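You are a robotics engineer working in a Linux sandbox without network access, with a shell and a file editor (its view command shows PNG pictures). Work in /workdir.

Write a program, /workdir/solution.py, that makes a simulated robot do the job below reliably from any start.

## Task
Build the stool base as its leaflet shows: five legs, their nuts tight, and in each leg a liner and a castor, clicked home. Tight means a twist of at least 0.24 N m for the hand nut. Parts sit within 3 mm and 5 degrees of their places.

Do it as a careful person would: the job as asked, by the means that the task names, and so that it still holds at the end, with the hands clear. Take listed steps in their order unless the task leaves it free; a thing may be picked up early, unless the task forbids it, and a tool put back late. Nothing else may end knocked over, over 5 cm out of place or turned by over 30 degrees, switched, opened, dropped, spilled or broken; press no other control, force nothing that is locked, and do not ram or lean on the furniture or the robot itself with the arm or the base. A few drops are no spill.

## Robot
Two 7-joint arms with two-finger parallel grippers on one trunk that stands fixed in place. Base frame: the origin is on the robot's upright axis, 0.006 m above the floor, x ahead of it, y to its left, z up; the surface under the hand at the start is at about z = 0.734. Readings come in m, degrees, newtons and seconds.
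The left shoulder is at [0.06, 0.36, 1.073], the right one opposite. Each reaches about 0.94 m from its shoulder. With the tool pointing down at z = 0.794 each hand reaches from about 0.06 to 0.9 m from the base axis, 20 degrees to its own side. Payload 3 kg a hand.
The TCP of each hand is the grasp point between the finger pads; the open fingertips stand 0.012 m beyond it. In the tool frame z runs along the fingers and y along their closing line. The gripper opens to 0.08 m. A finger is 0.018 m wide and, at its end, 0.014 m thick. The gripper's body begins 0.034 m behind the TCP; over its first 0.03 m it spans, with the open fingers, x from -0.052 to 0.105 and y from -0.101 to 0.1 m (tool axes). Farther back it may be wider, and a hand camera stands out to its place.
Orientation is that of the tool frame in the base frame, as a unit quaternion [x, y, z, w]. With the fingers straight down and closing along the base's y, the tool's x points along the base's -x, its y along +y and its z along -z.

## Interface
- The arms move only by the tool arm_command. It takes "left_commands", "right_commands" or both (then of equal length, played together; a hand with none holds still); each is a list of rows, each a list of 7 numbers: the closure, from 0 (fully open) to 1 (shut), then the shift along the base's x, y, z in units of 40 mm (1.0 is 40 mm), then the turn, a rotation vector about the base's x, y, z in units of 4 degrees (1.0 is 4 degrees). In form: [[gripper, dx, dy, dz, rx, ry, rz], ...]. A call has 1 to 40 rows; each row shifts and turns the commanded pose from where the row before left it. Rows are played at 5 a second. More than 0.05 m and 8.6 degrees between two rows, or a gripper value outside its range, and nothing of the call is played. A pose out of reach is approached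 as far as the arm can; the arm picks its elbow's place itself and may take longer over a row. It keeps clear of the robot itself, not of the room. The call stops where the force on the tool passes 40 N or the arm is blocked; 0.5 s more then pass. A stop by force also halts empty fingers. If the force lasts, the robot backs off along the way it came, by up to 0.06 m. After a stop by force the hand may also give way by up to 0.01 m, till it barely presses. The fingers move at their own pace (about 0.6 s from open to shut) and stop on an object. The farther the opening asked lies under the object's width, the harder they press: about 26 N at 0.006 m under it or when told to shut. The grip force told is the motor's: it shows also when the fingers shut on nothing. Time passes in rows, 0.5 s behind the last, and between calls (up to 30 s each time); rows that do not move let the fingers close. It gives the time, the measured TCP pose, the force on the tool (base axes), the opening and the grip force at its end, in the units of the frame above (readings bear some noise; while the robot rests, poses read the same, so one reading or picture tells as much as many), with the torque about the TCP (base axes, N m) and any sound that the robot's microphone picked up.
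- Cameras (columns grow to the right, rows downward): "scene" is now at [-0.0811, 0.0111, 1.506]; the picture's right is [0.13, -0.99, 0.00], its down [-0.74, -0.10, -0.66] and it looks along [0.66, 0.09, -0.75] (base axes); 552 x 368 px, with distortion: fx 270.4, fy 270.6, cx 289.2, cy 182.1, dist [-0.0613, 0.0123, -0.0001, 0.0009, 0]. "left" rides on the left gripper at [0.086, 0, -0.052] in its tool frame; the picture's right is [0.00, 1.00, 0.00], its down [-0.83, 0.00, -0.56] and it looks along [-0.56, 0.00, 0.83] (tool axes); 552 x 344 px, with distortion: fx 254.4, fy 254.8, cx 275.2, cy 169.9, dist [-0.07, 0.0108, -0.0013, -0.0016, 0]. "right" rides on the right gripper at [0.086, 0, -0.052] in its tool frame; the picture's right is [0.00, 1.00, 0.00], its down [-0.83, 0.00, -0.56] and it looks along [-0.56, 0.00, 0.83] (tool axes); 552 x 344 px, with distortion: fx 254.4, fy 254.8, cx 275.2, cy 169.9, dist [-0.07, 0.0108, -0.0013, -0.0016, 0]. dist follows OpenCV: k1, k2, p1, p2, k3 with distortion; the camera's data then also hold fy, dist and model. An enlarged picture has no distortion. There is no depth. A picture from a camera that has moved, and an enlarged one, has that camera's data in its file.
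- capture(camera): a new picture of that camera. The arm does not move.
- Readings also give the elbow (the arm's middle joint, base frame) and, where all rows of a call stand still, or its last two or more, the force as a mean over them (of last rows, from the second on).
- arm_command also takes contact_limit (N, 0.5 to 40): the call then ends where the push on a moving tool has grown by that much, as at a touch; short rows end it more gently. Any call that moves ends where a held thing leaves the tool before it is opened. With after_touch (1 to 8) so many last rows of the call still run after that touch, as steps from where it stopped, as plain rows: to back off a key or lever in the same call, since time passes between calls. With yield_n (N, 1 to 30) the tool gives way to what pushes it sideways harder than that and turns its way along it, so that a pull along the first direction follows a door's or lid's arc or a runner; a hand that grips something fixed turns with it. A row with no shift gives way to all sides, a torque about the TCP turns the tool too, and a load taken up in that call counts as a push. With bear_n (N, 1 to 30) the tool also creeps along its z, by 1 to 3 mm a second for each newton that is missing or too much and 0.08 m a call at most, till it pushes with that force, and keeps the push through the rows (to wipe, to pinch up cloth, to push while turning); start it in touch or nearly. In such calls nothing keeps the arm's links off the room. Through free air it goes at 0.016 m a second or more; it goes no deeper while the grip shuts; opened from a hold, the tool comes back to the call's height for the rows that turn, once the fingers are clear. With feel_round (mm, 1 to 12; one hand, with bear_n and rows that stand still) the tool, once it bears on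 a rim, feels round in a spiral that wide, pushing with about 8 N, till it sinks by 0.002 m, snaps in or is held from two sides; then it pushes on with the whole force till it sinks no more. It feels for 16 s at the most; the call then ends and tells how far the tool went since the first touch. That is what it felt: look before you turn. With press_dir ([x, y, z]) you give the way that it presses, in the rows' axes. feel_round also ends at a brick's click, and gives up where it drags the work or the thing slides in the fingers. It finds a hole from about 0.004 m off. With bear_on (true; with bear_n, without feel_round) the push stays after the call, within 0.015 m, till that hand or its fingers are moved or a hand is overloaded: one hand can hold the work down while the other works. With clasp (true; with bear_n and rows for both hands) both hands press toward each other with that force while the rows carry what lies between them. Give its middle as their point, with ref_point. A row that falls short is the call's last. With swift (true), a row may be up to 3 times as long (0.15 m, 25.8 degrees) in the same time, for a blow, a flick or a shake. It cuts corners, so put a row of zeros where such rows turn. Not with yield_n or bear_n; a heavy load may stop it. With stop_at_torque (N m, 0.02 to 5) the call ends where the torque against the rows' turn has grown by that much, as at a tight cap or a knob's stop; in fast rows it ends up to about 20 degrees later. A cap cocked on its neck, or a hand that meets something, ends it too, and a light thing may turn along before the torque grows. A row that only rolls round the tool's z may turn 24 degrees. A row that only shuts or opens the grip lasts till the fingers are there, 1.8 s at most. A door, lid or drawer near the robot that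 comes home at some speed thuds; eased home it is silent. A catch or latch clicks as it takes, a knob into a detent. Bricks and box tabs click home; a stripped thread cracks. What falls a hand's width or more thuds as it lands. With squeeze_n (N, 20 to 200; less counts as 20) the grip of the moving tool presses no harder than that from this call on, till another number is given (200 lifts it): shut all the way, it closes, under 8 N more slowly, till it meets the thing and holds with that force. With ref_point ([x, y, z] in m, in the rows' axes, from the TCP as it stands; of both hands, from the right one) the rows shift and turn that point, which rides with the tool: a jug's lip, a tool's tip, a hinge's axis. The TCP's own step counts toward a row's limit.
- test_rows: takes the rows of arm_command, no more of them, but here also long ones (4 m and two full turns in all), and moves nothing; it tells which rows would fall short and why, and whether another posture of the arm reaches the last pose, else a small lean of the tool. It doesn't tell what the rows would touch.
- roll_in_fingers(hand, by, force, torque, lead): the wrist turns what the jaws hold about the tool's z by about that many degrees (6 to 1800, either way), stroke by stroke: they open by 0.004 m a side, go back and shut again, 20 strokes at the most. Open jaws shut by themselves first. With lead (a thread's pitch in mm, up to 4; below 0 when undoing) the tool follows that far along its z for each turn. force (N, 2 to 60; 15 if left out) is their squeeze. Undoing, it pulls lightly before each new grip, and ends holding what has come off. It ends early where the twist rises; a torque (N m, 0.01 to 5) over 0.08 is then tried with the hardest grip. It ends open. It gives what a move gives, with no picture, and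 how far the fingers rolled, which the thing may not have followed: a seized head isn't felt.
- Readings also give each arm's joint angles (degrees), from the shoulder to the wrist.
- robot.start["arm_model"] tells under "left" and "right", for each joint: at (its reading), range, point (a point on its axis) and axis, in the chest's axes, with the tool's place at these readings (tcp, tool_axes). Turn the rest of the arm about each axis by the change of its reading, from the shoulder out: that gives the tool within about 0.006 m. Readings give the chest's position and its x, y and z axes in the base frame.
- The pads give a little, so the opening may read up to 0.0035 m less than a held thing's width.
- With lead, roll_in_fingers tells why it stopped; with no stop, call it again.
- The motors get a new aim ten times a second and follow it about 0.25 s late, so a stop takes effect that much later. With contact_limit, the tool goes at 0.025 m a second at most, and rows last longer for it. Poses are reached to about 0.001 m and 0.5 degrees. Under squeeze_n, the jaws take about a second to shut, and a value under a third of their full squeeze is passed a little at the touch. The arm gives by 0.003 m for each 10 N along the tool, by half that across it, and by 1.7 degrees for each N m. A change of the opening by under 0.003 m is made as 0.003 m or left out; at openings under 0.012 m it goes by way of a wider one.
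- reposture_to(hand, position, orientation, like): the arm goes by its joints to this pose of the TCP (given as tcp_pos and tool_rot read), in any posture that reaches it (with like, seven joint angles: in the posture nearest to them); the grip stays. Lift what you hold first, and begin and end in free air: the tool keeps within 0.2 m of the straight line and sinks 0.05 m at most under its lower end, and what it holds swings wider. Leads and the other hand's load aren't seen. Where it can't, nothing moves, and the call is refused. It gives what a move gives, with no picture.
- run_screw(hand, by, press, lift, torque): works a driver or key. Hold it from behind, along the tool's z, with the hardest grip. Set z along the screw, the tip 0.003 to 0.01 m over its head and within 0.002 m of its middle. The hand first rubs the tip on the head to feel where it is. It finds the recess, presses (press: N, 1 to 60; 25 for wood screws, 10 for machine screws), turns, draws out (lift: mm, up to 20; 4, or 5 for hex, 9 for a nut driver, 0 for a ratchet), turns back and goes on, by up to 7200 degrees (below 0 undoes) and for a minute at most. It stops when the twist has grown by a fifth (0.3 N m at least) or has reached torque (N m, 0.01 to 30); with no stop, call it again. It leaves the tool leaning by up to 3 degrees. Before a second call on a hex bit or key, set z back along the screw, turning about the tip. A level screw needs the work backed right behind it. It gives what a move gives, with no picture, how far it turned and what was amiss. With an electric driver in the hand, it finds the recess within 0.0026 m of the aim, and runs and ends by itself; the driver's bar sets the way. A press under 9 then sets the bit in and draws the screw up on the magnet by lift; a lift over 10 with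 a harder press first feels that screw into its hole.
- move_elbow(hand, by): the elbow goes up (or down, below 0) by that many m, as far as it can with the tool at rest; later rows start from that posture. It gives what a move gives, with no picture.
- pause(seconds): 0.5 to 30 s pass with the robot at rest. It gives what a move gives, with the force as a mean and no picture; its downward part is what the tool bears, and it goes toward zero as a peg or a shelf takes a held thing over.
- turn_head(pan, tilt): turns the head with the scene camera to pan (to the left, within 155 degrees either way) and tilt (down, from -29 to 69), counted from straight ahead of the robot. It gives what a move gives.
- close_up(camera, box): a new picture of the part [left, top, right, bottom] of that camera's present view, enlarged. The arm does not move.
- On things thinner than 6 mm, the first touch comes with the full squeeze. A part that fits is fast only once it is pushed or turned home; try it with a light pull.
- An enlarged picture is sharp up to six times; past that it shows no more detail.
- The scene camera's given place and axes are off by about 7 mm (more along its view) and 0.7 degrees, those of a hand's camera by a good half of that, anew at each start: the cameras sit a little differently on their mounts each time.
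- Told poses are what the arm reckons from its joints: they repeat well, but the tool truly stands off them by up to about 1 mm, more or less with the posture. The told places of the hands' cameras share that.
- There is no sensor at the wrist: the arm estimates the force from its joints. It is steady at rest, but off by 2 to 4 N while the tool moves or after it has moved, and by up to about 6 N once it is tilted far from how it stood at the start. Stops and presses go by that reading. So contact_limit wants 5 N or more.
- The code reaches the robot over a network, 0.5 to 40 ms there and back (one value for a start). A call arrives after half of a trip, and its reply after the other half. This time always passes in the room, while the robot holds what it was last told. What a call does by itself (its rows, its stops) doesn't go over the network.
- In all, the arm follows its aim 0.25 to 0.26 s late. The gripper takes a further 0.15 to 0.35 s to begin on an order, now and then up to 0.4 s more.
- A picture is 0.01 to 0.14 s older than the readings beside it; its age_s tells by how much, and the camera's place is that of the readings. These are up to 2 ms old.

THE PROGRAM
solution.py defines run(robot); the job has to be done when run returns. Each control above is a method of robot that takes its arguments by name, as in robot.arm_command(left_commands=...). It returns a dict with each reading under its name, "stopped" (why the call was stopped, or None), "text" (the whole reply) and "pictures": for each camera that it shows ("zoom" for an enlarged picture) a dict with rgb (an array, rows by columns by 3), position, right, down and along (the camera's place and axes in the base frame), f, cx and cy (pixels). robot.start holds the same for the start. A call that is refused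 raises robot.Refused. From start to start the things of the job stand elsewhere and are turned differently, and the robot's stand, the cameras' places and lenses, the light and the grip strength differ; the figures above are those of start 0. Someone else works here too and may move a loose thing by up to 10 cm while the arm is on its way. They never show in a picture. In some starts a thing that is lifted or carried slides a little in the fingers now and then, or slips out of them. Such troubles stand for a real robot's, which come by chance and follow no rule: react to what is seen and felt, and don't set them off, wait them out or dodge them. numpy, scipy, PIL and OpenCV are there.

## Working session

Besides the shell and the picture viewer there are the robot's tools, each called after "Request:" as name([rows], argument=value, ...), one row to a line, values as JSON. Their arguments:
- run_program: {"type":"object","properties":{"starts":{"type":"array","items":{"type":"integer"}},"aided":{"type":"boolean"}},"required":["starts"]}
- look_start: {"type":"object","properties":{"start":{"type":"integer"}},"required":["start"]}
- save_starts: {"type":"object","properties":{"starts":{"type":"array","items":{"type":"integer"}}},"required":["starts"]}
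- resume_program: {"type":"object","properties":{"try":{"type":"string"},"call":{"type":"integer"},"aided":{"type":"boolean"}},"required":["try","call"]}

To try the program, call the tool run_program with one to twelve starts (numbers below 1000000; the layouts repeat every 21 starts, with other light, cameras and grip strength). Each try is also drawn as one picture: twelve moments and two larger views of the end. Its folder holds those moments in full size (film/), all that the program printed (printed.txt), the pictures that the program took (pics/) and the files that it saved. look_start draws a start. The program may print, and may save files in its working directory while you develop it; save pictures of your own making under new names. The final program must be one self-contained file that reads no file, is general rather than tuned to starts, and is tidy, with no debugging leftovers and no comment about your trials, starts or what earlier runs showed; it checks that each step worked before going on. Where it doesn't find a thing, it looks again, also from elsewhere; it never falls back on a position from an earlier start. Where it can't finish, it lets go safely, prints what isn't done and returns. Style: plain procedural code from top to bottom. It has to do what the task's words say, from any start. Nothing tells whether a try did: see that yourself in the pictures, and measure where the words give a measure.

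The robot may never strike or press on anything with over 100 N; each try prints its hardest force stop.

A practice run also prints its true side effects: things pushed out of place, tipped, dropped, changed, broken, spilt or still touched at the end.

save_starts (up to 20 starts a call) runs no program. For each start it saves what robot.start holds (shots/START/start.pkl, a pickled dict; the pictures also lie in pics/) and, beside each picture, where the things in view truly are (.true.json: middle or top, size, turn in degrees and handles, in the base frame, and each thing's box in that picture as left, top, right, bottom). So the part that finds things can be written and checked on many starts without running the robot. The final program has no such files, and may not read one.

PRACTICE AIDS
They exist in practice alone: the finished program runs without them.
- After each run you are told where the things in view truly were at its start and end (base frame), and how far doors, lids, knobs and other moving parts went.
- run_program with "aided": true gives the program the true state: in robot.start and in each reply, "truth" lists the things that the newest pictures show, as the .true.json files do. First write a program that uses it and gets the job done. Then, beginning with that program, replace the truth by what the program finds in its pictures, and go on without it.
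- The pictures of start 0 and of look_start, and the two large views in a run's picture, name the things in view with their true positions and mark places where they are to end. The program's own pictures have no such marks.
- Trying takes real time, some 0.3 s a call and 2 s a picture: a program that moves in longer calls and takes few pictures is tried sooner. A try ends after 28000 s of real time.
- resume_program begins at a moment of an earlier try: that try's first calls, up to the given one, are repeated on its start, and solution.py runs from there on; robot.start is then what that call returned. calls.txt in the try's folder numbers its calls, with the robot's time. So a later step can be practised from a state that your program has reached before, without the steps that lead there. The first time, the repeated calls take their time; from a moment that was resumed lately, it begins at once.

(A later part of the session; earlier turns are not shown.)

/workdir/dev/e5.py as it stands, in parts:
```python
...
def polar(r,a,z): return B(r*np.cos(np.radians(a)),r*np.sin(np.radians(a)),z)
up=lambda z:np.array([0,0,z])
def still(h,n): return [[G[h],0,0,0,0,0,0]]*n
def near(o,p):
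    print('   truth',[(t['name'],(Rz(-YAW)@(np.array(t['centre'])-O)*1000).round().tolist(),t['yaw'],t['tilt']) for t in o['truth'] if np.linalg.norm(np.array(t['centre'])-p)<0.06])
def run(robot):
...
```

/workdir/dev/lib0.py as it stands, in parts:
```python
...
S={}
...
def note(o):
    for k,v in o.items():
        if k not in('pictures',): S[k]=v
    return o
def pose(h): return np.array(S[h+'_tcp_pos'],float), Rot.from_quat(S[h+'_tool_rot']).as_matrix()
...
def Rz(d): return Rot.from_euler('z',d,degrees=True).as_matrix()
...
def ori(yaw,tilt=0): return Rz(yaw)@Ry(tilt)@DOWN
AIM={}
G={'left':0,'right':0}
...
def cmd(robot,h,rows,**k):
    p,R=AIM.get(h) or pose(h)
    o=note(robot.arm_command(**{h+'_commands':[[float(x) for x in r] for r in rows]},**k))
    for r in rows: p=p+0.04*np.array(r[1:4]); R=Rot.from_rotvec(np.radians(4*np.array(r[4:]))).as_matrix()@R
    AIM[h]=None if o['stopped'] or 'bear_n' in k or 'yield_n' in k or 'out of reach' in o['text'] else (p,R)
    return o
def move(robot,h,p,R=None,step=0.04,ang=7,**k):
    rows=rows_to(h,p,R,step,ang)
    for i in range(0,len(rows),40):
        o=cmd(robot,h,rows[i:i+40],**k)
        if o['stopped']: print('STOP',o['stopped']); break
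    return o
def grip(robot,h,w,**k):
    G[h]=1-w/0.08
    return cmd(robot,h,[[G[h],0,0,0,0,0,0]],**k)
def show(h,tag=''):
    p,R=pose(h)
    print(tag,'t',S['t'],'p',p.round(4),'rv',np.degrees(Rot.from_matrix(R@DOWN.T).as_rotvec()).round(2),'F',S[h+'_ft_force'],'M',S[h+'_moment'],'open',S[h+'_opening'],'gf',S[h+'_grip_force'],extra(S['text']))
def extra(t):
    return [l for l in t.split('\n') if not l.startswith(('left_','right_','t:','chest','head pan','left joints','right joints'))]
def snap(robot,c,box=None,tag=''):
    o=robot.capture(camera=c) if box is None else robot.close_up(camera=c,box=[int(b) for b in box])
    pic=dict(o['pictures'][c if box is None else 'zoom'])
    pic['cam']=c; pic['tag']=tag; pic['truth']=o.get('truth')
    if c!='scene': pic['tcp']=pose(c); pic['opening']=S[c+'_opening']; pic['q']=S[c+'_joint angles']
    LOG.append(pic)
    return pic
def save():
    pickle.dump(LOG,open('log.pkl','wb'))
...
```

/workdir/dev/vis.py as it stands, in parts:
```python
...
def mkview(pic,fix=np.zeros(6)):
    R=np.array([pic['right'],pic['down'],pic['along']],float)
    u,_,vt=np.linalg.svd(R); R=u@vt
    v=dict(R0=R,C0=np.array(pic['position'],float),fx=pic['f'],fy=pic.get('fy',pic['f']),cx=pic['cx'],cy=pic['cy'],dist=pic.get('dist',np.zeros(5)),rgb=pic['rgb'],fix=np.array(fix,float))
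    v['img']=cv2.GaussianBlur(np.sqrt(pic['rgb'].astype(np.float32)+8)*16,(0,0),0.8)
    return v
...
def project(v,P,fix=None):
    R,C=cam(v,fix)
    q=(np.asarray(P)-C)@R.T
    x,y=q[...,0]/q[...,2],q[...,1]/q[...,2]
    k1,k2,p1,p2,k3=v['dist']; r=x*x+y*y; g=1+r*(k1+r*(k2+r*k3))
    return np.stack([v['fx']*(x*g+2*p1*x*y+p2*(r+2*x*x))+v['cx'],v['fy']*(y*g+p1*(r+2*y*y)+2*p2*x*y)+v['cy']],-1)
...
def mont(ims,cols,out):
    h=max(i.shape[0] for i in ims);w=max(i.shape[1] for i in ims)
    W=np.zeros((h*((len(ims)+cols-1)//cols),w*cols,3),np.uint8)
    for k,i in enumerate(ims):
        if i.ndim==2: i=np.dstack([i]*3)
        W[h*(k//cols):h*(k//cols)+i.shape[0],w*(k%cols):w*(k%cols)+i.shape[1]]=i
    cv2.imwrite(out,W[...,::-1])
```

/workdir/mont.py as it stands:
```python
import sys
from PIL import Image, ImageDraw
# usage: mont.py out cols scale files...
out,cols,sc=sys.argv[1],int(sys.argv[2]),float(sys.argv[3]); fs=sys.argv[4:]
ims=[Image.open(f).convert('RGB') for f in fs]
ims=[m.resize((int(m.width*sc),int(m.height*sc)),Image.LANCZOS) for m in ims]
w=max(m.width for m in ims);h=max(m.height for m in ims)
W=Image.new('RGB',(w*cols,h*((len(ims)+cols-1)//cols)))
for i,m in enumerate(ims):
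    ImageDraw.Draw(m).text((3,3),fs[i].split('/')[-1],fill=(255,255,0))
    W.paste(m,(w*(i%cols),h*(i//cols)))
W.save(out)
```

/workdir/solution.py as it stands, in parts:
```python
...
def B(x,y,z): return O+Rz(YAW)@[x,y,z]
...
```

View /workdir/pics/a.png

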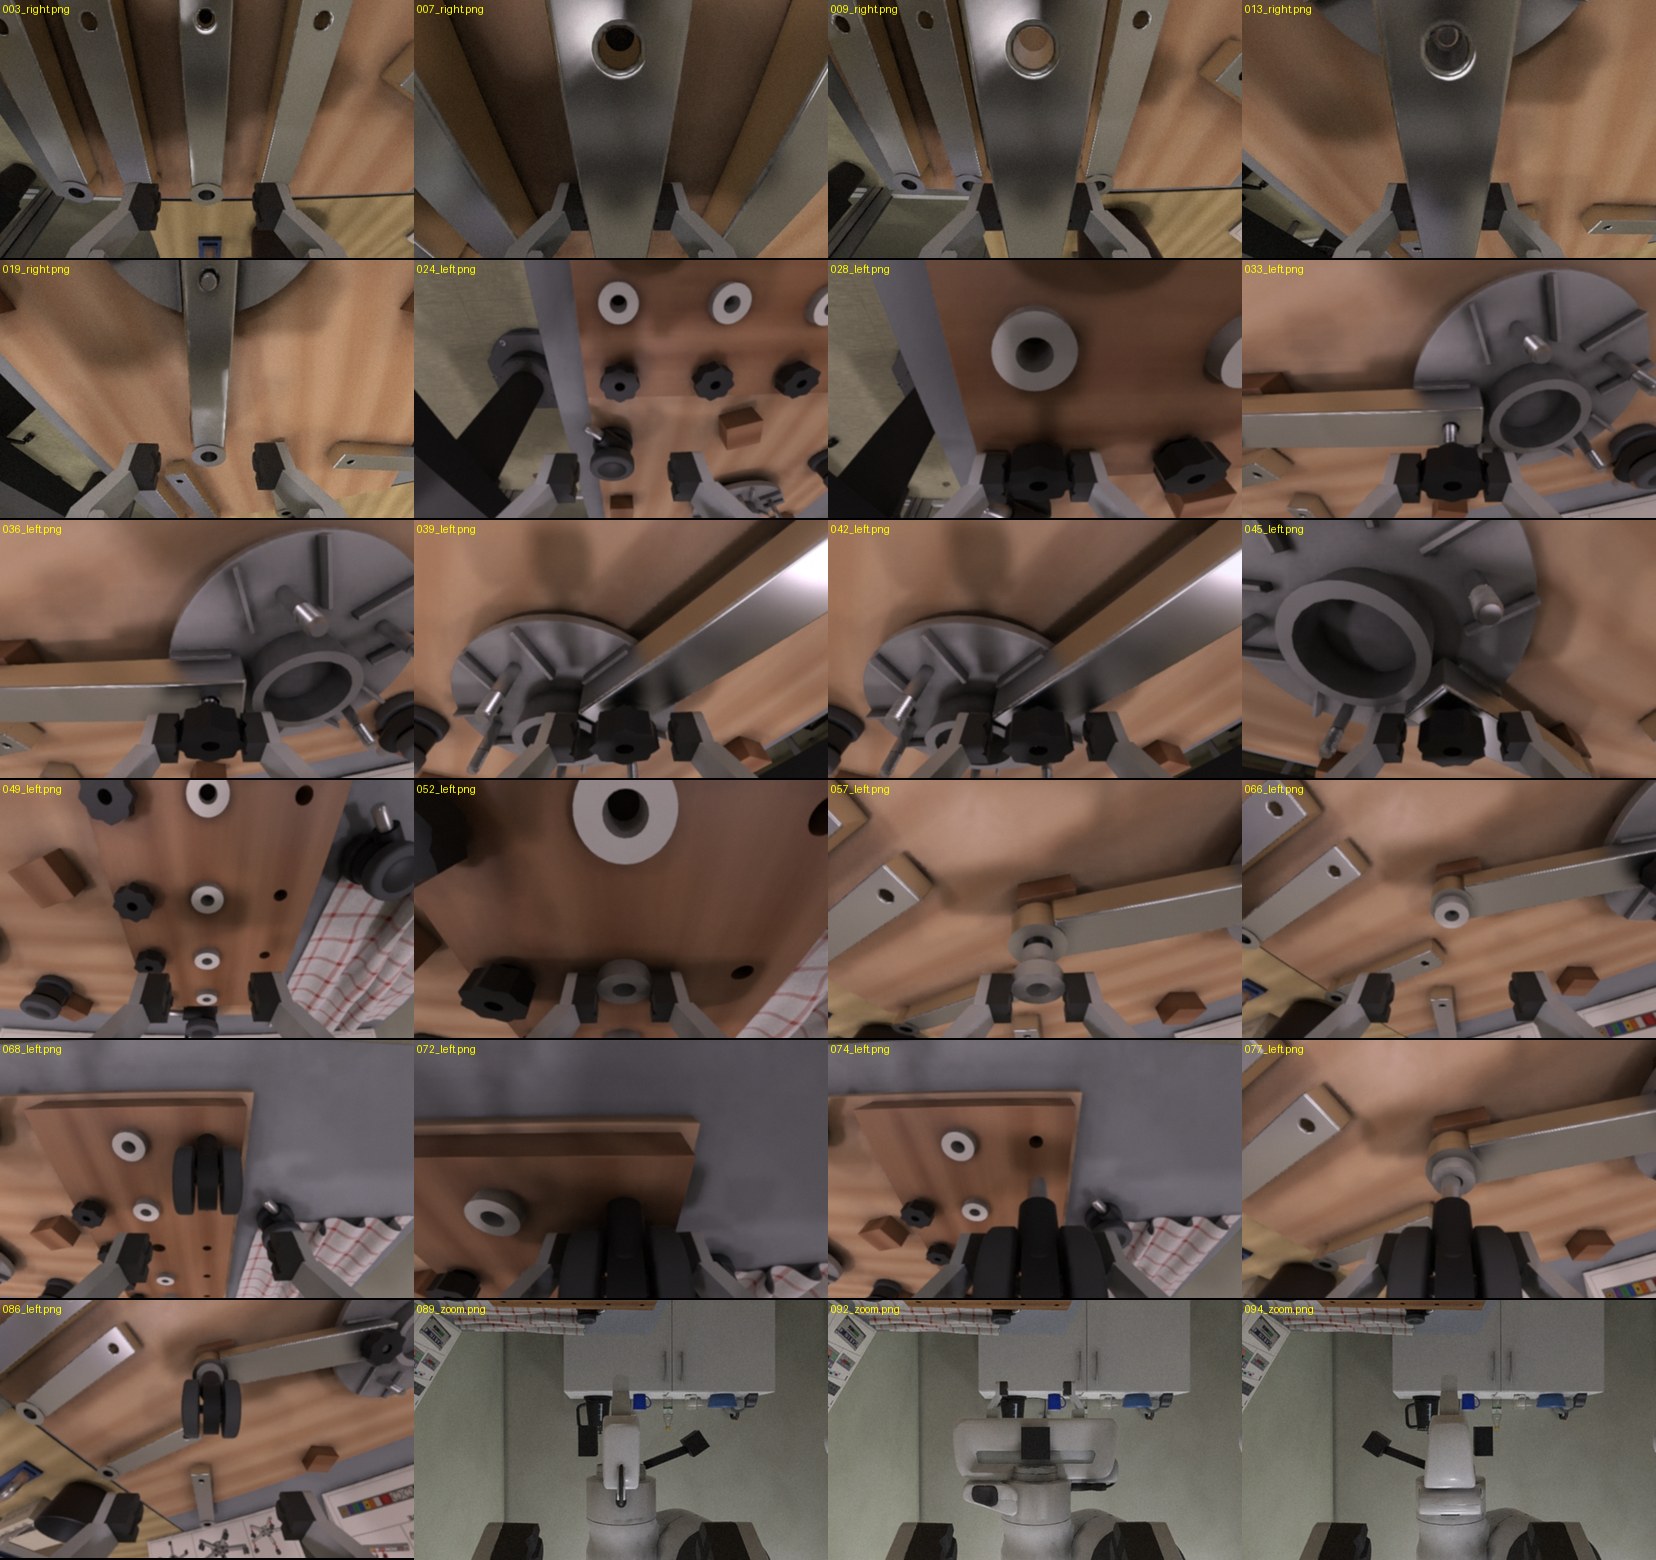

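```bash
cd /workdir/dev; grep -n "roll\|" ../runs/009_start0/calls.txt | sed -n '28,40p;66,74p' | tr '\n' ';'; cat > m4.py <<'E'
from vis import *
L=[p for p in pickle.load(open('../runs/009_start0/log.pkl','rb')) if p['tag']=='grip']
ims=[]
for p,ax in zip(L[:2],(0,1)):
    v=mkview(p,[0.0025,0.0021,0.0025,0.0001,0.0045,-0.0004]); t,R=p['other']
    res=0.0004
    a,b=np.meshgrid(np.arange(-0.2,0.04,res),np.arange(-0.14,0.14,res),indexing='ij')
    q=project(v,t+a[...,None]*R[:,2]+b[...,None]*R[:,ax]).astype(np.float32)
    im=cv2.remap(v['rgb'],q[...,0],q[...,1],cv2.INTER_CUBIC)
    im[::50,::4]=(255,0,0); im[::4,::50]=(255,0,0); im[500]=(0,255,0); im[:,350]=(0,255,0)
    ims.append(im)
mont(ims,2,'../pics/a.png')
E
python3 m4.py
python3 - <<'E'
s=open('e5.py').read()
open('lib1.py','w').write(s[:s.index('def run')].replace("print('   truth'","print('   truth',round(time.time()-T0)")+"T0=time.time()\n")
s=open('lib0.py').read()
s=s.replace("return [l for l in t.split","return [l.replace('the force on the tool changed by as much as was asked','FORCE').replace('; the commanded pose now lies on the row\\'s line, as far along as the tool got','') for l in t.split")
open('lib0.py','w').write(s)
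E
cat > e6.py <<'E'
def run(robot):
    note(robot.start); h='left'; G[h]=1
    t=pose(h)[0]; show(h)
    for f in (12,20,28,30,30):
        o=cmd(robot,h,still(h,6),bear_n=f); show(h,'bear'); near(o,t)
    print(o['text'])
    cmd(robot,h,[[1,0,0,0.008/0.04,0,0,0]]); show(h,'pull')
    for i in range(12):
        o=cmd(robot,h,[[1,0,0,0.001/0.04,0,0,0]]); show(h,'pull')
    near(o,t)
    grip(robot,h,0.07); cmd(robot,h,[[G[h],0,0,0.5,0,0,0]]*4); AIM[h]=None
    t=polar(0.055,252,0.044+0.0145); R=ori(-159+180+45)
    grip(robot,h,0.044)
    move(robot,h,t+up(0.07),R); move(robot,h,t,R,step=0.01); grip(robot,h,0); show(h,'nut'); print(S['left_joint angles'])
    for i in range(25):
        o=cmd(robot,h,[[1,0,0,0,0,0,-0.25 if i<10 else -0.75]]); show(h,'turn')
        if i%4==0: near(o,t)
    near(o,t)
E
cat lib0.py lib1.py e6.py > ../solution.py
```

```text
28:28 42.1 s arm_command;29:29 43.6 s arm_command;30:30 43.6 s capture;31:31 109.2 s roll_in_fingers;32:32 109.2 s capture;33:33 172.8 s roll_in_fingers;34:34 172.9 s capture;35:35 208.6 s roll_in_fingers;36:36 208.7 s capture;37:37 210.1 s arm_command;38:38 211.1 s arm_command;39:39 216.2 s arm_command;40:40 216.2 s capture;66:66 253.4 s arm_command;67:67 255.1 s arm_command;68:68 256.8 s arm_command;69:69 258.5 s arm_command;70:70 260.3 s arm_command;71:71 261.8 s arm_command;72:72 263.5 s arm_command;73:73 263.6 s capture;74:74 265.7 s arm_command;
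```

View /workdir/pics/a.png

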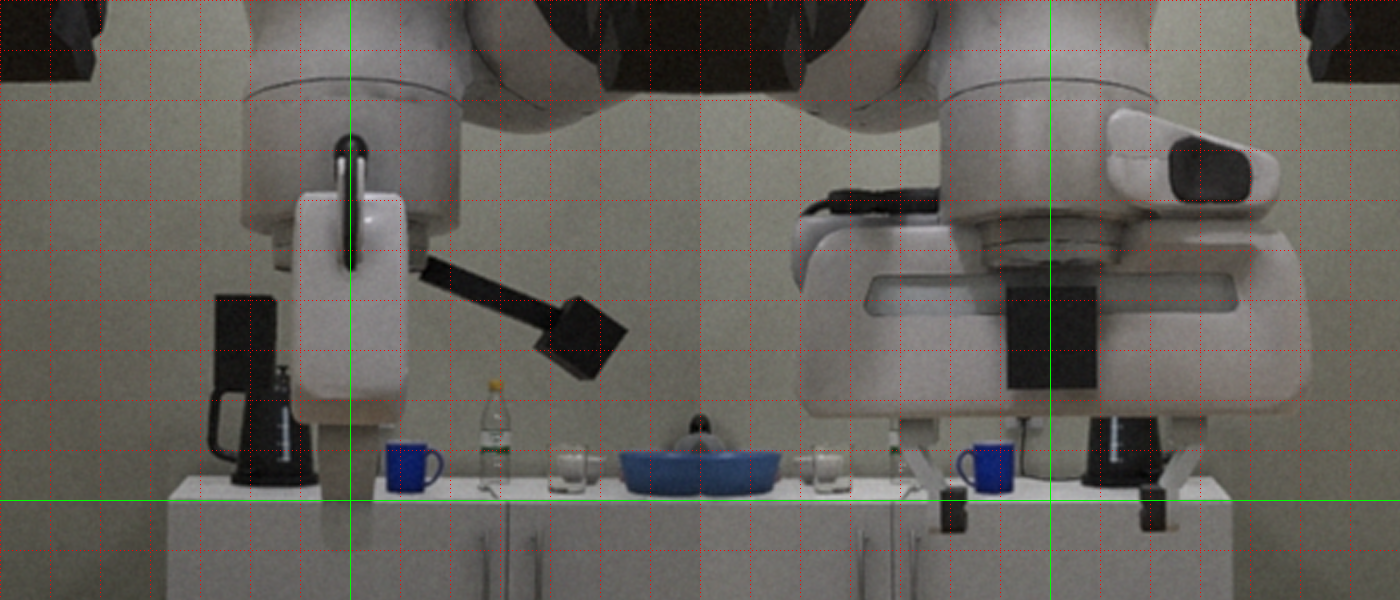

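Request:
resume_program(try="009_start0", call=70, aided=true)

```text
start 0: the program ran to its end; ended at 309 s after 49 calls; force stops 0; side effects: sb nut0 is still touched; picture: runs/010_start0/film.png
truly, at the start (base frame, m): stool leg middle [0.446, -0.246, 0.758], turned -98.0 degrees; socket liner middle [0.495, 0.451, 0.766], turned -94.0 degrees; stool leg middle [0.51, -0.251, 0.758], turned -94.0 degrees; socket liner middle [0.57, 0.445, 0.766], turned -94.0 degrees; stool leg middle [0.58, -0.256, 0.758], turned -94.0 degrees; socket liner middle [0.646, 0.439, 0.766], turned -94.0 degrees; stool leg middle [0.65, -0.262, 0.758], turned -94.0 degrees; socket liner middle [0.722, 0.433, 0.766], turned -94.0 degrees; stool leg middle [0.819, -0.264, 0.758], turned -30.0 degrees; socket liner middle [0.798, 0.427, 0.766], turned -94.0 degrees; hand nut middle [0.49, 0.392, 0.778], turned -94.0 degrees; new castor middle [0.514, 0.513, 0.787], turned -94.0 degrees; hand nut middle [0.566, 0.386, 0.778], turned -94.0 degrees; new castor middle [0.463, 0.295, 0.768], turned 98.0 degrees; hand nut middle [0.642, 0.38, 0.778], turned -94.0 degrees; new castor middle [0.624, 0.587, 0.757], turned 174.0 degrees
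truly, at the end (base frame, m): stool leg middle [0.446, -0.246, 0.758], turned -98.0 degrees; socket liner middle [0.495, 0.451, 0.766], turned -94.0 degrees; stool leg middle [0.51, -0.251, 0.758], turned -94.0 degrees; socket liner middle [0.57, 0.445, 0.766], turned -94.0 degrees; stool leg middle [0.622, -0.025, 0.782], turned -112.0 degrees; socket liner middle [0.592, -0.1, 0.79], turned -123.0 degrees; stool leg middle [0.65, -0.262, 0.758], turned -94.0 degrees; socket liner middle [0.722, 0.433, 0.766], turned -94.0 degrees; stool leg middle [0.819, -0.264, 0.758], turned -30.0 degrees; socket liner middle [0.798, 0.427, 0.766], turned -94.0 degrees; hand nut middle [0.651, 0.048, 0.8], turned -49.0 degrees; new castor middle [0.602, -0.107, 0.821], turned -125.0 degrees; hand nut middle [0.566, 0.386, 0.778], turned -94.0 degrees; new castor middle [0.463, 0.295, 0.768], turned 97.0 degrees; hand nut middle [0.642, 0.38, 0.778], turned -94.0 degrees; new castor middle [0.624, 0.587, 0.757], turned 174.0 degrees
f 25.8 []
turn t 296.1 p [0.6507 0.0489 0.8046] rv [ 0.12  0.48 58.  ] F [-5.6, 0.9, 1.9] M [-0.21, -0.3, 0.55] open 0.0303 gf 26.3 []
   truth 569 [('hand nut', [-17.0, -53.0, 54.0], -47.0, 0)]
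turn t 296.9 p [0.6507 0.049  0.8046] rv [ 0.12  0.24 56.97] F [-3.5, -1.3, 1.4] M [-0.14, -0.03, 0.56] open 0.0306 gf 26.6 []
turn t 297.6 p [0.651  0.0493 0.8046] rv [ 0.24  0.36 53.74] F [-3.9, 1.3, 2.5] M [-0.01, -0.11, 0.41] open 0.0309 gf 25.8 []
turn t 298.3 p [0.6511 0.0495 0.8044] rv [ 0.24  0.24 51.08] F [-5.3, 0.5, 2.2] M [-0.19, -0.2, 0.54] open 0.0309 gf 26.1 []
turn t 299.1 p [0.6514 0.0498 0.8044] rv [ 0.35  0.24 47.8 ] F [-1.3, 1.3, 1.3] M [0.08, 0.18, 0.47] open 0.0313 gf 25.9 []
   truth 579 [('hand nut', [-17.0, -53.0, 54.0], -48.0, 0)]
turn t 299.8 p [0.6509 0.0492 0.8044] rv [ 0.35  0.12 44.67] F [0.0, 1.8, 1.1] M [0.07, 0.25, 0.32] open 0.0313 gf 26.0 []
turn t 300.5 p [0.6506 0.0485 0.8044] rv [ 0.12  0.35 41.47] F [-5.4, 2.8, 2.2] M [-0.1, -0.09, 0.28] open 0.0313 gf 26.1 []
turn t 302.0 p [0.6511 0.0489 0.8044] rv [ 0.12  0.23 38.28] F [-6.1, 1.9, -0.1] M [0.1, -0.31, 0.36] open 0.0313 gf 26.1 []
turn t 302.7 p [0.6514 0.0491 0.8046] rv [ 0.23  0.23 35.17] F [-5.7, 3.3, 0.8] M [-0.07, -0.37, 0.13] open 0.0313 gf 26.6 []
   truth 592 [('hand nut', [-17.0, -53.0, 54.0], -48.0, 0)]
turn t 303.4 p [0.6514 0.049  0.8046] rv [ 0.23 -0.12 32.41] F [-4.4, 2.3, 0.1] M [-0.1, -0.39, 0.3] open 0.0309 gf 26.1 []
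turn t 304.1 p [0.6519 0.0493 0.8049] rv [ 0.35 -0.12 29.43] F [-3.2, 2.5, 0.3] M [-0.11, 0.03, 0.3] open 0.0306 gf 26.1 []
turn t 304.9 p [0.6514 0.049  0.8049] rv [ 0.23  0.   26.24] F [-2.1, 4.2, 0.5] M [-0.39, -0.12, 0.29] open 0.0303 gf 25.6 []
turn t 305.6 p [0.6513 0.0489 0.8046] rv [ 0.12  0.12 23.9 ] F [-6.6, 4.0, 0.6] M [-0.41, -0.41, 0.48] open 0.0303 gf 25.8 []
   truth 602 [('hand nut', [-17.0, -53.0, 54.0], -48.0, 0)]
turn t 306.3 p [0.6518 0.0491 0.8047] rv [ 0.23  0.23 20.87] F [-3.0, 2.0, 0.5] M [-0.29, -0.08, 0.54] open 0.0303 gf 26.0 []
turn t 307.1 p [0.652  0.049  0.8047] rv [ 0.35  0.23 18.06] F [-1.2, 1.0, -0.6] M [-0.18, -0.12, 0.45] open 0.0306 gf 25.9 []
turn t 307.8 p [0.6519 0.049  0.8048] rv [ 0.    0.23 14.93] F [-2.4, 2.5, 0.3] M [0.15, -0.11, 0.51] open 0.0309 gf 26.1 []
turn t 308.5 p [0.6516 0.0489 0.8049] rv [ 0.11  0.23 11.82] F [-5.0, 3.6, 0.2] M [-0.11, -0.24, 0.66] open 0.0313 gf 25.7 []
   truth 611 [('hand nut', [-17.0, -53.0, 54.0], -49.0, 0)]
   truth 611 [('hand nut', [-17.0, -53.0, 54.0], -49.0, 0)]
```

```bash
cd /workdir; R=$(ls -d runs/* | tail -1); echo $R; cut -c1-260 $R/printed.txt | grep -v "^right\|^chest" | head -52
```

```text
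runs/010_start0
 t 260.3 p [ 0.6026 -0.1074  0.8266] rv [ -0.81  -2.91 -34.07] F [5.8, -1.3, 7.4] M [-0.33, -0.17, -0.02] open 0.0449 gf 25.7 []
bear t 262.0 p [ 0.6022 -0.107   0.8247] rv [ -0.81  -3.14 -34.07] F [2.4, 2.3, 9.9] M [-0.21, -0.38, 0.13] open 0.0449 gf 25.7 []
   truth 463 [('socket liner', [-66.0, -204.0, 44.0], -124.0, 1), ('new castor', [-53.0, -212.0, 75.0], -124.0, 5)]
bear t 263.7 p [ 0.6023 -0.107   0.8239] rv [ -0.93  -3.26 -34.07] F [-1.1, 5.7, 20.0] M [-0.16, -0.3, 0.13] open 0.0449 gf 26.3 []
   truth 470 [('socket liner', [-66.0, -204.0, 44.0], -124.0, 1), ('new castor', [-53.0, -212.0, 74.0], -124.0, 5)]
bear t 265.4 p [ 0.6025 -0.1071  0.8231] rv [ -0.81  -3.26 -34.07] F [-3.2, 7.5, 26.5] M [-0.06, -0.24, 0.1] open 0.0449 gf 25.4 []
   truth 477 [('socket liner', [-66.0, -204.0, 44.0], -124.0, 1), ('new castor', [-53.0, -212.0, 73.0], -124.0, 5)]
bear t 267.2 p [ 0.6028 -0.1072  0.823 ] rv [ -0.81  -3.14 -34.07] F [-3.9, 8.4, 29.3] M [-0.05, -0.18, 0.11] open 0.0449 gf 26.5 []
   truth 484 [('socket liner', [-66.0, -205.0, 44.0], -124.0, 1), ('new castor', [-53.0, -212.0, 73.0], -124.0, 5)]
bear t 268.9 p [ 0.603  -0.1074  0.8229] rv [ -0.81  -3.14 -34.07] F [-3.7, 8.3, 29.3] M [-0.01, -0.16, 0.11] open 0.0449 gf 26.2 []
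   truth 492 [('socket liner', [-66.0, -205.0, 44.0], -124.0, 1), ('new castor', [-53.0, -213.0, 73.0], -124.0, 5)]
t: 268.9
left_tcp_pos: [0.603, -0.1074, 0.8229]
left_tool_rot: [0.293, 0.956, -0.007, 0.027]
left_ft_force: [-3.7, 8.3, 29.3]
left_mean force: [-3.78, 8.31, 29.06]
left_moment: [-0.01, -0.16, 0.11]
left_opening: 0.0449
left_grip_force: 26.2
left_joint angles: [31.0, 46.8, 11.8, 87.9, -13.1, 43.5, 14.1]
left_elbow: [0.296, 0.1982, 1.23]
left joints allow a turn about the tool's z of: [240.0, -130.0]
head pan, tilt: [7.6, 48.6]
pull t 269.6 p [ 0.6028 -0.1073  0.8231] rv [ -1.05  -3.14 -34.07] F [1.2, 2.2, 15.3] M [-0.09, -0.1, 0.15] open 0.0449 gf 25.8 []
pull t 270.4 p [ 0.6028 -0.1073  0.8231] rv [ -0.93  -3.26 -34.07] F [1.6, 2.2, 13.7] M [-0.08, -0.12, 0.12] open 0.0449 gf 26.5 []
pull t 271.1 p [ 0.6028 -0.1073  0.8231] rv [ -1.05  -3.02 -34.07] F [2.3, 1.7, 11.8] M [-0.1, -0.14, 0.12] open 0.0449 gf 25.8 []
pull t 271.8 p [ 0.6028 -0.1072  0.8232] rv [ -1.05  -3.14 -34.07] F [2.7, 1.1, 10.1] M [-0.13, -0.16, 0.15] open 0.0449 gf 25.6 []
pull t 272.5 p [ 0.6027 -0.1072  0.8233] rv [ -1.05  -3.14 -34.07] F [3.4, 0.5, 8.2] M [-0.14, -0.18, 0.14] open 0.0449 gf 26.1 []
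pull t 273.2 p [ 0.6027 -0.1071  0.8233] rv [ -1.05  -3.14 -34.07] F [3.8, 0.0, 6.3] M [-0.18, -0.23, 0.14] open 0.0449 gf 25.6 []
pull t 274.0 p [ 0.6025 -0.107   0.8234] rv [ -1.05  -3.14 -34.07] F [4.1, -0.3, 4.7] M [-0.18, -0.24, 0.12] open 0.0449 gf 26.2 []
pull t 274.7 p [ 0.6027 -0.1071  0.8237] rv [ -1.05  -3.14 -34.07] F [4.9, -0.9, 3.3] M [-0.23, -0.25, 0.17] open 0.0449 gf 25.7 []
pull t 275.4 p [ 0.6027 -0.107   0.8248] rv [ -1.16  -3.26 -34.07] F [5.0, -0.9, 2.6] M [-0.23, -0.26, 0.18] open 0.0449 gf 26.0 []
pull t 276.2 p [ 0.6023 -0.1068  0.825 ] rv [ -1.05  -3.14 -34.07] F [4.9, -1.1, 0.8] M [-0.34, -0.34, 0.24] open 0.0449 gf 25.6 []
pull t 276.9 p [ 0.6023 -0.1069  0.825 ] rv [ -0.93  -3.14 -34.07] F [5.6, -0.3, -0.5] M [-0.3, -0.37, 0.23] open 0.0449 gf 25.8 []
pull t 277.6 p [ 0.6022 -0.1068  0.8253] rv [ -0.93  -3.14 -34.07] F [6.0, -0.5, -2.0] M [-0.33, -0.4, 0.22] open 0.0449 gf 26.0 []
pull t 278.3 p [ 0.6021 -0.1068  0.8257] rv [ -0.93  -3.14 -34.07] F [5.8, -0.7, -0.1] M [-0.32, -0.28, 0.18] open 0.0449 gf 25.9 []
   truth 528 [('socket liner', [-66.0, -204.0, 44.0], -124.0, 1), ('new castor', [-54.0, -212.0, 76.0], -124.0, 5)]
nut t 289.6 p [0.651  0.0483 0.8046] rv [ 0.12  0.24 66.33] F [2.5, -3.5, 0.8] M [0.18, 0.3, 0.07] open 0.0303 gf 25.8 []
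[32.9, 41.8, -5.7, 98.5, 6.1, 40.1, 90.3]
turn t 290.3 p [0.651  0.0483 0.8046] rv [ 0.    0.24 66.01] F [-1.5, -2.5, 0.5] M [0.15, 0.01, 0.61] open 0.0303 gf 25.7 []
   truth 545 [('hand nut', [-17.0, -53.0, 54.0], -41.0, 0)]
turn t 291.1 p [0.651  0.0484 0.8046] rv [ 0.12  0.36 64.93] F [-2.5, -2.2, 0.3] M [0.01, -0.22, 0.52] open 0.0303 gf 25.9 []
turn t 291.8 p [0.651  0.0484 0.8046] rv [ 0.12  0.36 64.27] F [-3.4, -2.1, 1.2] M [0.15, -0.18, 0.37] open 0.0303 gf 25.7 []
turn t 292.5 p [0.651  0.0484 0.8046] rv [ 0.12  0.24 63.03] F [-4.6, -2.8, -0.2] M [0.06, -0.11, 0.64] open 0.0303 gf 25.7 []
turn t 293.2 p [0.6509 0.0485 0.8046] rv [ 0.12  0.24 62.26] F [-4.2, -1.9, 1.0] M [0.1, 0.0, 0.69] open 0.0303 gf 25.9 []
   truth 557 [('hand nut', [-17.0, -53.0, 54.0], -45.0, 0)]
turn t 294.0 p [0.6509 0.0485 0.8046] rv [ 0.12  0.36 61.08] F [-4.8, -1.8, 0.6] M [0.01, -0.2, 0.77] open 0.0303 gf 26.2 []
turn t 294.7 p [0.6509 0.0485 0.8046] rv [ 0.    0.36 60.41] F [-4.5, -1.8, 0.8] M [-0.09, -0.22, 0.75] open 0.0303 gf 26.4 []
turn t 295.4 p [0.6509 0.0486 0.8046] rv [ 0.12  0.24 59.08] F [-5.3, 0.3, 0.9] M [0.1, -0.39, 0.53] open 0.0303 gf 25.8 []
turn t 296.1 p [0.6507 0.0489 0.8046] rv [ 0.12  0.48 58.  ] F [-5.6, 0.9, 1.9] M [-0.21, -0.3, 0.55] open 0.0303 gf 26.3 []
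   truth 569 [('hand nut', [-17.0, -53.0, 54.0], -47.0, 0)]
turn t 296.9 p [0.6507 0.049  0.8046] rv [ 0.12  0.24 56.97] F [-3.5, -1.3, 1.4] M [-0.14, -0.03, 0.56] open 0.0306 gf 26.6 []
```

```bash
cd /workdir/dev; sed -n 12,20p ../runs/009_start0/calls.txt | tr '\n' ';'; cat >> lib1.py <<'E'
def exact(robot,h,p,R,n=3):
    move(robot,h,p,R,step=0.015)
    for i in range(n):
        q,Q=pose(h); d=p-q; rv=np.degrees(Rot.from_matrix(R@Q.T).as_rotvec())
        if np.linalg.norm(d[:2])<0.0004: break
        cmd(robot,h,[[G[h],*(d*0.8/0.04),*(rv*0.5/4)]])
def dz(robot,h,d,n=1,**k): return cmd(robot,h,[[G[h],0,0,d/n/0.04,0,0,0]]*n,**k)
def brief(h,tag=''):
    print(tag,S['t'],(Rz(-YAW)@(pose(h)[0]-O)*1000).round(1),S[h+'_ft_force'],S[h+'_opening'],extra(S['text']))
E
cat > e7.py <<'E'
def run(robot):
    note(robot.start); h='left'
    grip(robot,h,0.04)
    g=B(-0.2028+0.076*2,0.3365,0.024+0.0135); R=ori(YAW)
    move(robot,h,g+up(0.06),R); exact(robot,h,g,R); brief(h,'at liner')
    grip(robot,h,0); brief(h,'gripped')
    move(robot,h,g+up(0.08),R,step=0.02)
    t=polar(0.215,252,0.048+0.0135); R=ori(YAW-30); print(Rz(-YAW)@(t-O))
    move(robot,h,t+up(0.05),R); exact(robot,h,t+up(0.018),R); brief(h,'over'); near(snap(robot,h,[176,170,376,320]),t)
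    for i in range(22):
        o=dz(robot,h,-0.0015); brief(h,'down')
        if S[h+'_ft_force'][2]>30: break
    near(o,t)
    for i in range(10):
        o=dz(robot,h,0.003); brief(h,'up')
        if S[h+'_ft_force'][2]<-4 or pose(h)[0][2]>t[2]+0.002: break
    near(o,t)
    o=cmd(robot,h,still(h,8),bear_n=20); brief(h,'bear'); near(o,t)
    dz(robot,h,0.008); grip(robot,h,0.06); dz(robot,h,0.09,4); AIM[h]=None
    g=B(-0.2028+0.004,0.399,0.024+0.026); R=ori(YAW,3)
    move(robot,h,g+up(0.08),R); exact(robot,h,g,R); brief(h,'at castor')
    grip(robot,h,0); brief(h,'gripped')
    move(robot,h,g+up(0.08),R,step=0.015)
    R=ori(YAW-30); t=polar(0.215,252,0.056+0.026)+Rz(YAW-30)@[0.002,0,0]; print(Rz(-YAW)@(t-O))
    move(robot,h,t+up(0.06),R); exact(robot,h,t+up(0.025),R); brief(h,'over'); near(snap(robot,h,[176,150,376,300]),t)
    for i in range(26):
        o=dz(robot,h,-0.0018); brief(h,'down')
        if S[h+'_ft_force'][2]>30: break
    near(o,t)
    for i in range(10):
        o=dz(robot,h,0.003); brief(h,'up')
        if S[h+'_ft_force'][2]<-4 or pose(h)[0][2]>t[2]+0.003: break
    near(o,t)
    save()
E
cat lib0.py lib1.py e7.py > ../solution.py
```

```text
12 17.5 s arm_command;13 19.0 s arm_command;14 21.0 s arm_command;15 22.3 s arm_command;16 22.4 s capture;17 26.3 s arm_command;18 27.4 s arm_command;19 30.8 s arm_command;20 30.8 s capture;
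```

Request:
resume_program(try="009_start0", call=17, aided=true)

```text
start 0: the program ran to its end; ended at 105 s after 84 calls; force stops 0; side effects: sb castor0 is still touched; picture: runs/011_start0/film.png
truly, at the start (base frame, m): stool leg middle [0.446, -0.246, 0.758], turned -98.0 degrees; socket liner middle [0.495, 0.451, 0.766], turned -94.0 degrees; stool leg middle [0.51, -0.251, 0.758], turned -94.0 degrees; socket liner middle [0.57, 0.445, 0.766], turned -94.0 degrees; stool leg middle [0.58, -0.256, 0.758], turned -94.0 degrees; socket liner middle [0.646, 0.439, 0.766], turned -94.0 degrees; stool leg middle [0.65, -0.262, 0.758], turned -94.0 degrees; socket liner middle [0.722, 0.433, 0.766], turned -94.0 degrees; stool leg middle [0.819, -0.264, 0.758], turned -30.0 degrees; socket liner middle [0.798, 0.427, 0.766], turned -94.0 degrees; hand nut middle [0.49, 0.392, 0.778], turned -94.0 degrees; new castor middle [0.514, 0.513, 0.787], turned -94.0 degrees; hand nut middle [0.566, 0.386, 0.778], turned -94.0 degrees; new castor middle [0.463, 0.295, 0.768], turned 98.0 degrees; hand nut middle [0.642, 0.38, 0.778], turned -94.0 degrees; new castor middle [0.624, 0.587, 0.757], turned 174.0 degrees
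truly, at the end (base frame, m): stool leg middle [0.446, -0.246, 0.758], turned -98.0 degrees; socket liner middle [0.495, 0.451, 0.766], turned -94.0 degrees; stool leg middle [0.51, -0.251, 0.758], turned -94.0 degrees; socket liner middle [0.57, 0.445, 0.766], turned -94.0 degrees; stool leg middle [0.621, -0.026, 0.788], turned -112.0 degrees; socket liner middle [0.591, -0.101, 0.796], turned -125.0 degrees; stool leg middle [0.65, -0.262, 0.758], turned -94.0 degrees; socket liner middle [0.722, 0.433, 0.766], turned -94.0 degrees; stool leg middle [0.819, -0.264, 0.758], turned -30.0 degrees; socket liner middle [0.798, 0.427, 0.766], turned -94.0 degrees; hand nut middle [0.49, 0.392, 0.778], turned -94.0 degrees; new castor middle [0.602, -0.108, 0.825], turned -125.0 degrees; hand nut middle [0.566, 0.386, 0.778], turned -94.0 degrees; new castor middle [0.463, 0.295, 0.768], turned 98.0 degrees; hand nut middle [0.642, 0.38, 0.778], turned -94.0 degrees; new castor middle [0.624, 0.587, 0.757], turned 174.0 degrees
  50. ] [-0.4, -1.6, 0.5] 0.0598 []
gripped 74.0 [-198.7  399.3   49.9] [-0.7, -1.2, 0.4] 0.0449 []
[-0.0647066  -0.20547715  0.082     ]
over 81.3 [ -64.6 -205.6  106.8] [0.2, -1.9, -1.5] 0.0449 []
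   truth 137 [('socket liner', [-65.0, -206.0, 44.0], -124.0, 0), ('new castor', [-55.0, -211.0, 99.0], -124.0, 1)]
down 82.1 [ -64.4 -205.8  104.6] [-0.1, -0.9, -0.2] 0.0449 []
down 82.8 [ -64.4 -205.9  103.1] [-0.2, -0.5, 0.1] 0.0449 []
down 83.5 [ -64.3 -205.8  101. ] [0.2, -1.4, -0.5] 0.0449 []
down 84.2 [ -64.4 -205.9   99.2] [0.2, -2.5, -1.1] 0.0449 []
down 85.0 [ -64.  -206.    97.5] [0.9, -1.9, -0.4] 0.0449 []
down 85.7 [ -64.2 -206.    95.9] [0.6, -0.9, -0.6] 0.0449 []
down 86.4 [ -64.  -206.    93.9] [1.0, -1.7, 0.5] 0.0449 []
down 87.2 [ -64.1 -205.8   92.1] [0.9, -1.5, -0.1] 0.0449 []
down 87.9 [ -64.4 -206.    90.7] [0.7, -1.4, 0.0] 0.0449 []
down 88.6 [ -64.1 -206.    88.8] [0.4, -1.5, -0.2] 0.0449 []
down 89.3 [ -64.2 -206.1   86.4] [0.8, -1.5, -0.5] 0.0449 []
down 90.0 [ -64.  -206.2   85.1] [0.2, -1.8, -0.2] 0.0449 []
down 90.8 [ -64.  -206.    83.5] [0.1, -1.4, -0.4] 0.0449 []
down 91.5 [ -63.8 -206.    82.8] [-0.4, -1.3, 2.7] 0.0449 []
down 92.2 [ -63.7 -206.1   82.7] [-1.3, -0.4, 6.2] 0.0449 []
down 93.0 [ -63.8 -206.3   82.5] [-1.1, 0.7, 9.9] 0.0449 []
down 93.7 [ -63.5 -206.4   82.6] [-2.9, 1.5, 12.1] 0.0449 []
down 94.4 [ -63.7 -206.3   82.4] [-1.9, 1.2, 14.8] 0.0449 []
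down 95.1 [ -63.7 -206.2   81.6] [-4.2, 4.7, 18.0] 0.0449 ['heard: snap']
down 95.9 [ -63.6 -206.4   81.6] [-4.7, 5.1, 20.5] 0.0449 []
down 96.6 [ -63.6 -206.4   81.5] [-5.0, 4.1, 21.8] 0.0449 []
down 97.3 [ -63.5 -206.5   81.5] [-6.0, 5.0, 25.5] 0.0449 []
down 98.0 [ -62.9 -206.8   81.2] [-6.5, 5.5, 28.8] 0.0449 []
down 98.8 [ -61.7 -207.5   81.3] [-6.4, 5.2, 31.6] 0.0449 []
   truth 178 [('socket liner', [-64.0, -207.0, 44.0], -124.0, 1), ('new castor', [-53.0, -213.0, 74.0], -124.0, 1)]
up 99.5 [ -61.8 -207.5   81.2] [-2.9, 2.9, 25.8] 0.0449 []
up 100.2 [ -61.9 -207.4   81.2] [-0.7, 1.0, 20.1] 0.0449 []
up 100.9 [ -62.1 -207.3   81.2] [0.9, -0.5, 14.6] 0.0449 []
up 101.7 [ -62.2 -207.2   81.2] [1.0, -2.1, 9.6] 0.0449 []
up 102.4 [ -62.7 -206.8   81. ] [2.0, -2.8, 4.6] 0.0449 []
up 103.1 [ -64.  -206.3   81.3] [1.4, -2.9, 0.2] 0.0449 []
up 103.8 [ -64.2 -206.1   83.3] [-0.4, -1.8, -3.0] 0.0449 []
up 104.6 [ -63.8 -206.5   86.9] [-0.2, -1.3, -3.0] 0.0449 []
   truth 195 [('socket liner', [-66.0, -206.0, 50.0], -125.0, 1), ('new castor', [-55.0, -212.0, 79.0], -125.0, 1)]
```

```bash
cd /workdir; R=$(ls -d runs/* | tail -1); echo $R; cut -c1-260 $R/printed.txt | head -62;  python3 mont.py pics/a.png 2 1 $R/pics/*zoom.png
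```

```text
runs/011_start0
at liner 30.9 [-50.7 336.2  37.5] [0.0, -0.4, 0.4] 0.0401 []
gripped 32.0 [-50.6 336.1  37.9] [0.1, 0.2, 0.4] 0.0252 []
[-0.06643865 -0.20447715  0.0615    ]
over 38.5 [ -66.3 -204.2   79.7] [0.6, 0.2, 1.5] 0.0252 []
   truth 48 [('socket liner', [-66.0, -204.0, 62.0], -125.0, 0)]
down 39.3 [ -66.1 -204.8   78.5] [-0.3, 0.8, 0.9] 0.0248 []
down 40.0 [ -66.  -204.8   77. ] [0.1, 0.4, 1.3] 0.0248 []
down 40.7 [ -65.6 -204.7   76.6] [-0.1, 1.6, 4.5] 0.0248 []
down 41.4 [ -65.6 -204.7   76.6] [0.6, 2.0, 6.5] 0.0248 []
down 42.2 [ -65.6 -204.7   76.6] [0.0, 2.6, 8.3] 0.0248 []
down 42.9 [ -65.8 -204.8   73.6] [1.6, 1.8, 5.9] 0.0248 []
down 43.6 [ -65.9 -204.8   73.6] [0.7, 2.8, 8.4] 0.0248 []
down 44.4 [ -65.9 -204.7   72.8] [1.8, 1.0, 9.2] 0.0248 []
down 45.1 [ -65.9 -204.7   72.8] [1.1, 1.7, 11.1] 0.0248 []
down 45.8 [ -65.6 -205.    71.6] [1.1, 2.1, 12.4] 0.0248 []
down 46.5 [ -65.4 -204.9   70.7] [0.9, 2.0, 13.7] 0.0248 []
down 47.2 [ -65.4 -204.9   70.7] [-0.1, 3.0, 16.3] 0.0248 []
down 48.0 [ -65.1 -205.    70. ] [-0.3, 3.2, 17.2] 0.0248 []
down 48.7 [ -65.1 -205.    68.5] [-0.5, 3.3, 18.3] 0.0248 []
down 49.4 [ -65.  -205.3   66.6] [-0.9, 3.6, 18.5] 0.0248 []
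down 50.2 [ -64.8 -205.2   65.3] [-1.2, 4.7, 18.3] 0.0248 []
down 50.9 [ -65.  -205.1   63.7] [-1.7, 5.5, 18.7] 0.0248 []
down 51.6 [ -64.8 -205.1   62.4] [-1.8, 4.9, 19.0] 0.0248 []
down 52.3 [ -64.7 -205.2   61.8] [-2.6, 5.4, 20.6] 0.0248 []
down 53.1 [ -64.7 -205.3   61.8] [-3.7, 6.4, 23.4] 0.0248 []
down 53.8 [ -64.6 -205.3   61.8] [-4.4, 7.0, 25.2] 0.0248 []
down 54.5 [ -64.6 -205.4   61.8] [-3.3, 7.6, 28.0] 0.0248 []
   truth 91 [('socket liner', [-65.0, -206.0, 44.0], -124.0, 0)]
up 55.2 [ -64.5 -205.4   61.8] [-1.4, 5.9, 22.9] 0.0248 []
up 56.0 [ -64.5 -205.5   61.8] [0.5, 4.1, 17.1] 0.0248 []
up 56.7 [ -64.5 -205.5   61.8] [2.6, 2.0, 11.7] 0.0248 []
up 57.4 [ -65.2 -205.3   61.8] [2.1, 1.1, 6.2] 0.0248 []
up 58.1 [ -66.5 -204.9   61.9] [1.6, -0.1, 1.2] 0.0248 []
up 58.9 [ -66.3 -204.7   64. ] [1.2, 0.5, -2.3] 0.0248 []
   truth 106 [('socket liner', [-67.0, -205.0, 46.0], -125.0, 0)]
bear 61.0 [ -65.5 -205.8   61.8] [-4.3, 4.5, 19.0] 0.0248 []
   truth 112 [('socket liner', [-66.0, -206.0, 44.0], -124.0, 0)]
at castor 72.4 [-198.6  399.6   50. ] [-0.4, -1.6, 0.5] 0.0598 []
gripped 74.0 [-198.7  399.3   49.9] [-0.7, -1.2, 0.4] 0.0449 []
[-0.0647066  -0.20547715  0.082     ]
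over 81.3 [ -64.6 -205.6  106.8] [0.2, -1.9, -1.5] 0.0449 []
   truth 137 [('socket liner', [-65.0, -206.0, 44.0], -124.0, 0), ('new castor', [-55.0, -211.0, 99.0], -124.0, 1)]
down 82.1 [ -64.4 -205.8  104.6] [-0.1, -0.9, -0.2] 0.0449 []
down 82.8 [ -64.4 -205.9  103.1] [-0.2, -0.5, 0.1] 0.0449 []
down 83.5 [ -64.3 -205.8  101. ] [0.2, -1.4, -0.5] 0.0449 []
down 84.2 [ -64.4 -205.9   99.2] [0.2, -2.5, -1.1] 0.0449 []
down 85.0 [ -64.  -206.    97.5] [0.9, -1.9, -0.4] 0.0449 []
down 85.7 [ -64.2 -206.    95.9] [0.6, -0.9, -0.6] 0.0449 []
down 86.4 [ -64.  -206.    93.9] [1.0, -1.7, 0.5] 0.0449 []
down 87.2 [ -64.1 -205.8   92.1] [0.9, -1.5, -0.1] 0.0449 []
down 87.9 [ -64.4 -206.    90.7] [0.7, -1.4, 0.0] 0.0449 []
down 88.6 [ -64.1 -206.    88.8] [0.4, -1.5, -0.2] 0.0449 []
down 89.3 [ -64.2 -206.1   86.4] [0.8, -1.5, -0.5] 0.0449 []
down 90.0 [ -64.  -206.2   85.1] [0.2, -1.8, -0.2] 0.0449 []
down 90.8 [ -64.  -206.    83.5] [0.1, -1.4, -0.4] 0.0449 []
down 91.5 [ -63.8 -206.    82.8] [-0.4, -1.3, 2.7] 0.0449 []
down 92.2 [ -63.7 -206.1   82.7] [-1.3, -0.4, 6.2] 0.0449 []
down 93.0 [ -63.8 -206.3   82.5] [-1.1, 0.7, 9.9] 0.0449 []
down 93.7 [ -63.5 -206.4   82.6] [-2.9, 1.5, 12.1] 0.0449 []
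down 94.4 [ -63.7 -206.3   82.4] [-1.9, 1.2, 14.8] 0.0449 []
down 95.1 [ -63.7 -206.2   81.6] [-4.2, 4.7, 18.0] 0.0449 ['heard: snap']
down 95.9 [ -63.6 -206.4   81.6] [-4.7, 5.1, 20.5] 0.0449 []
```

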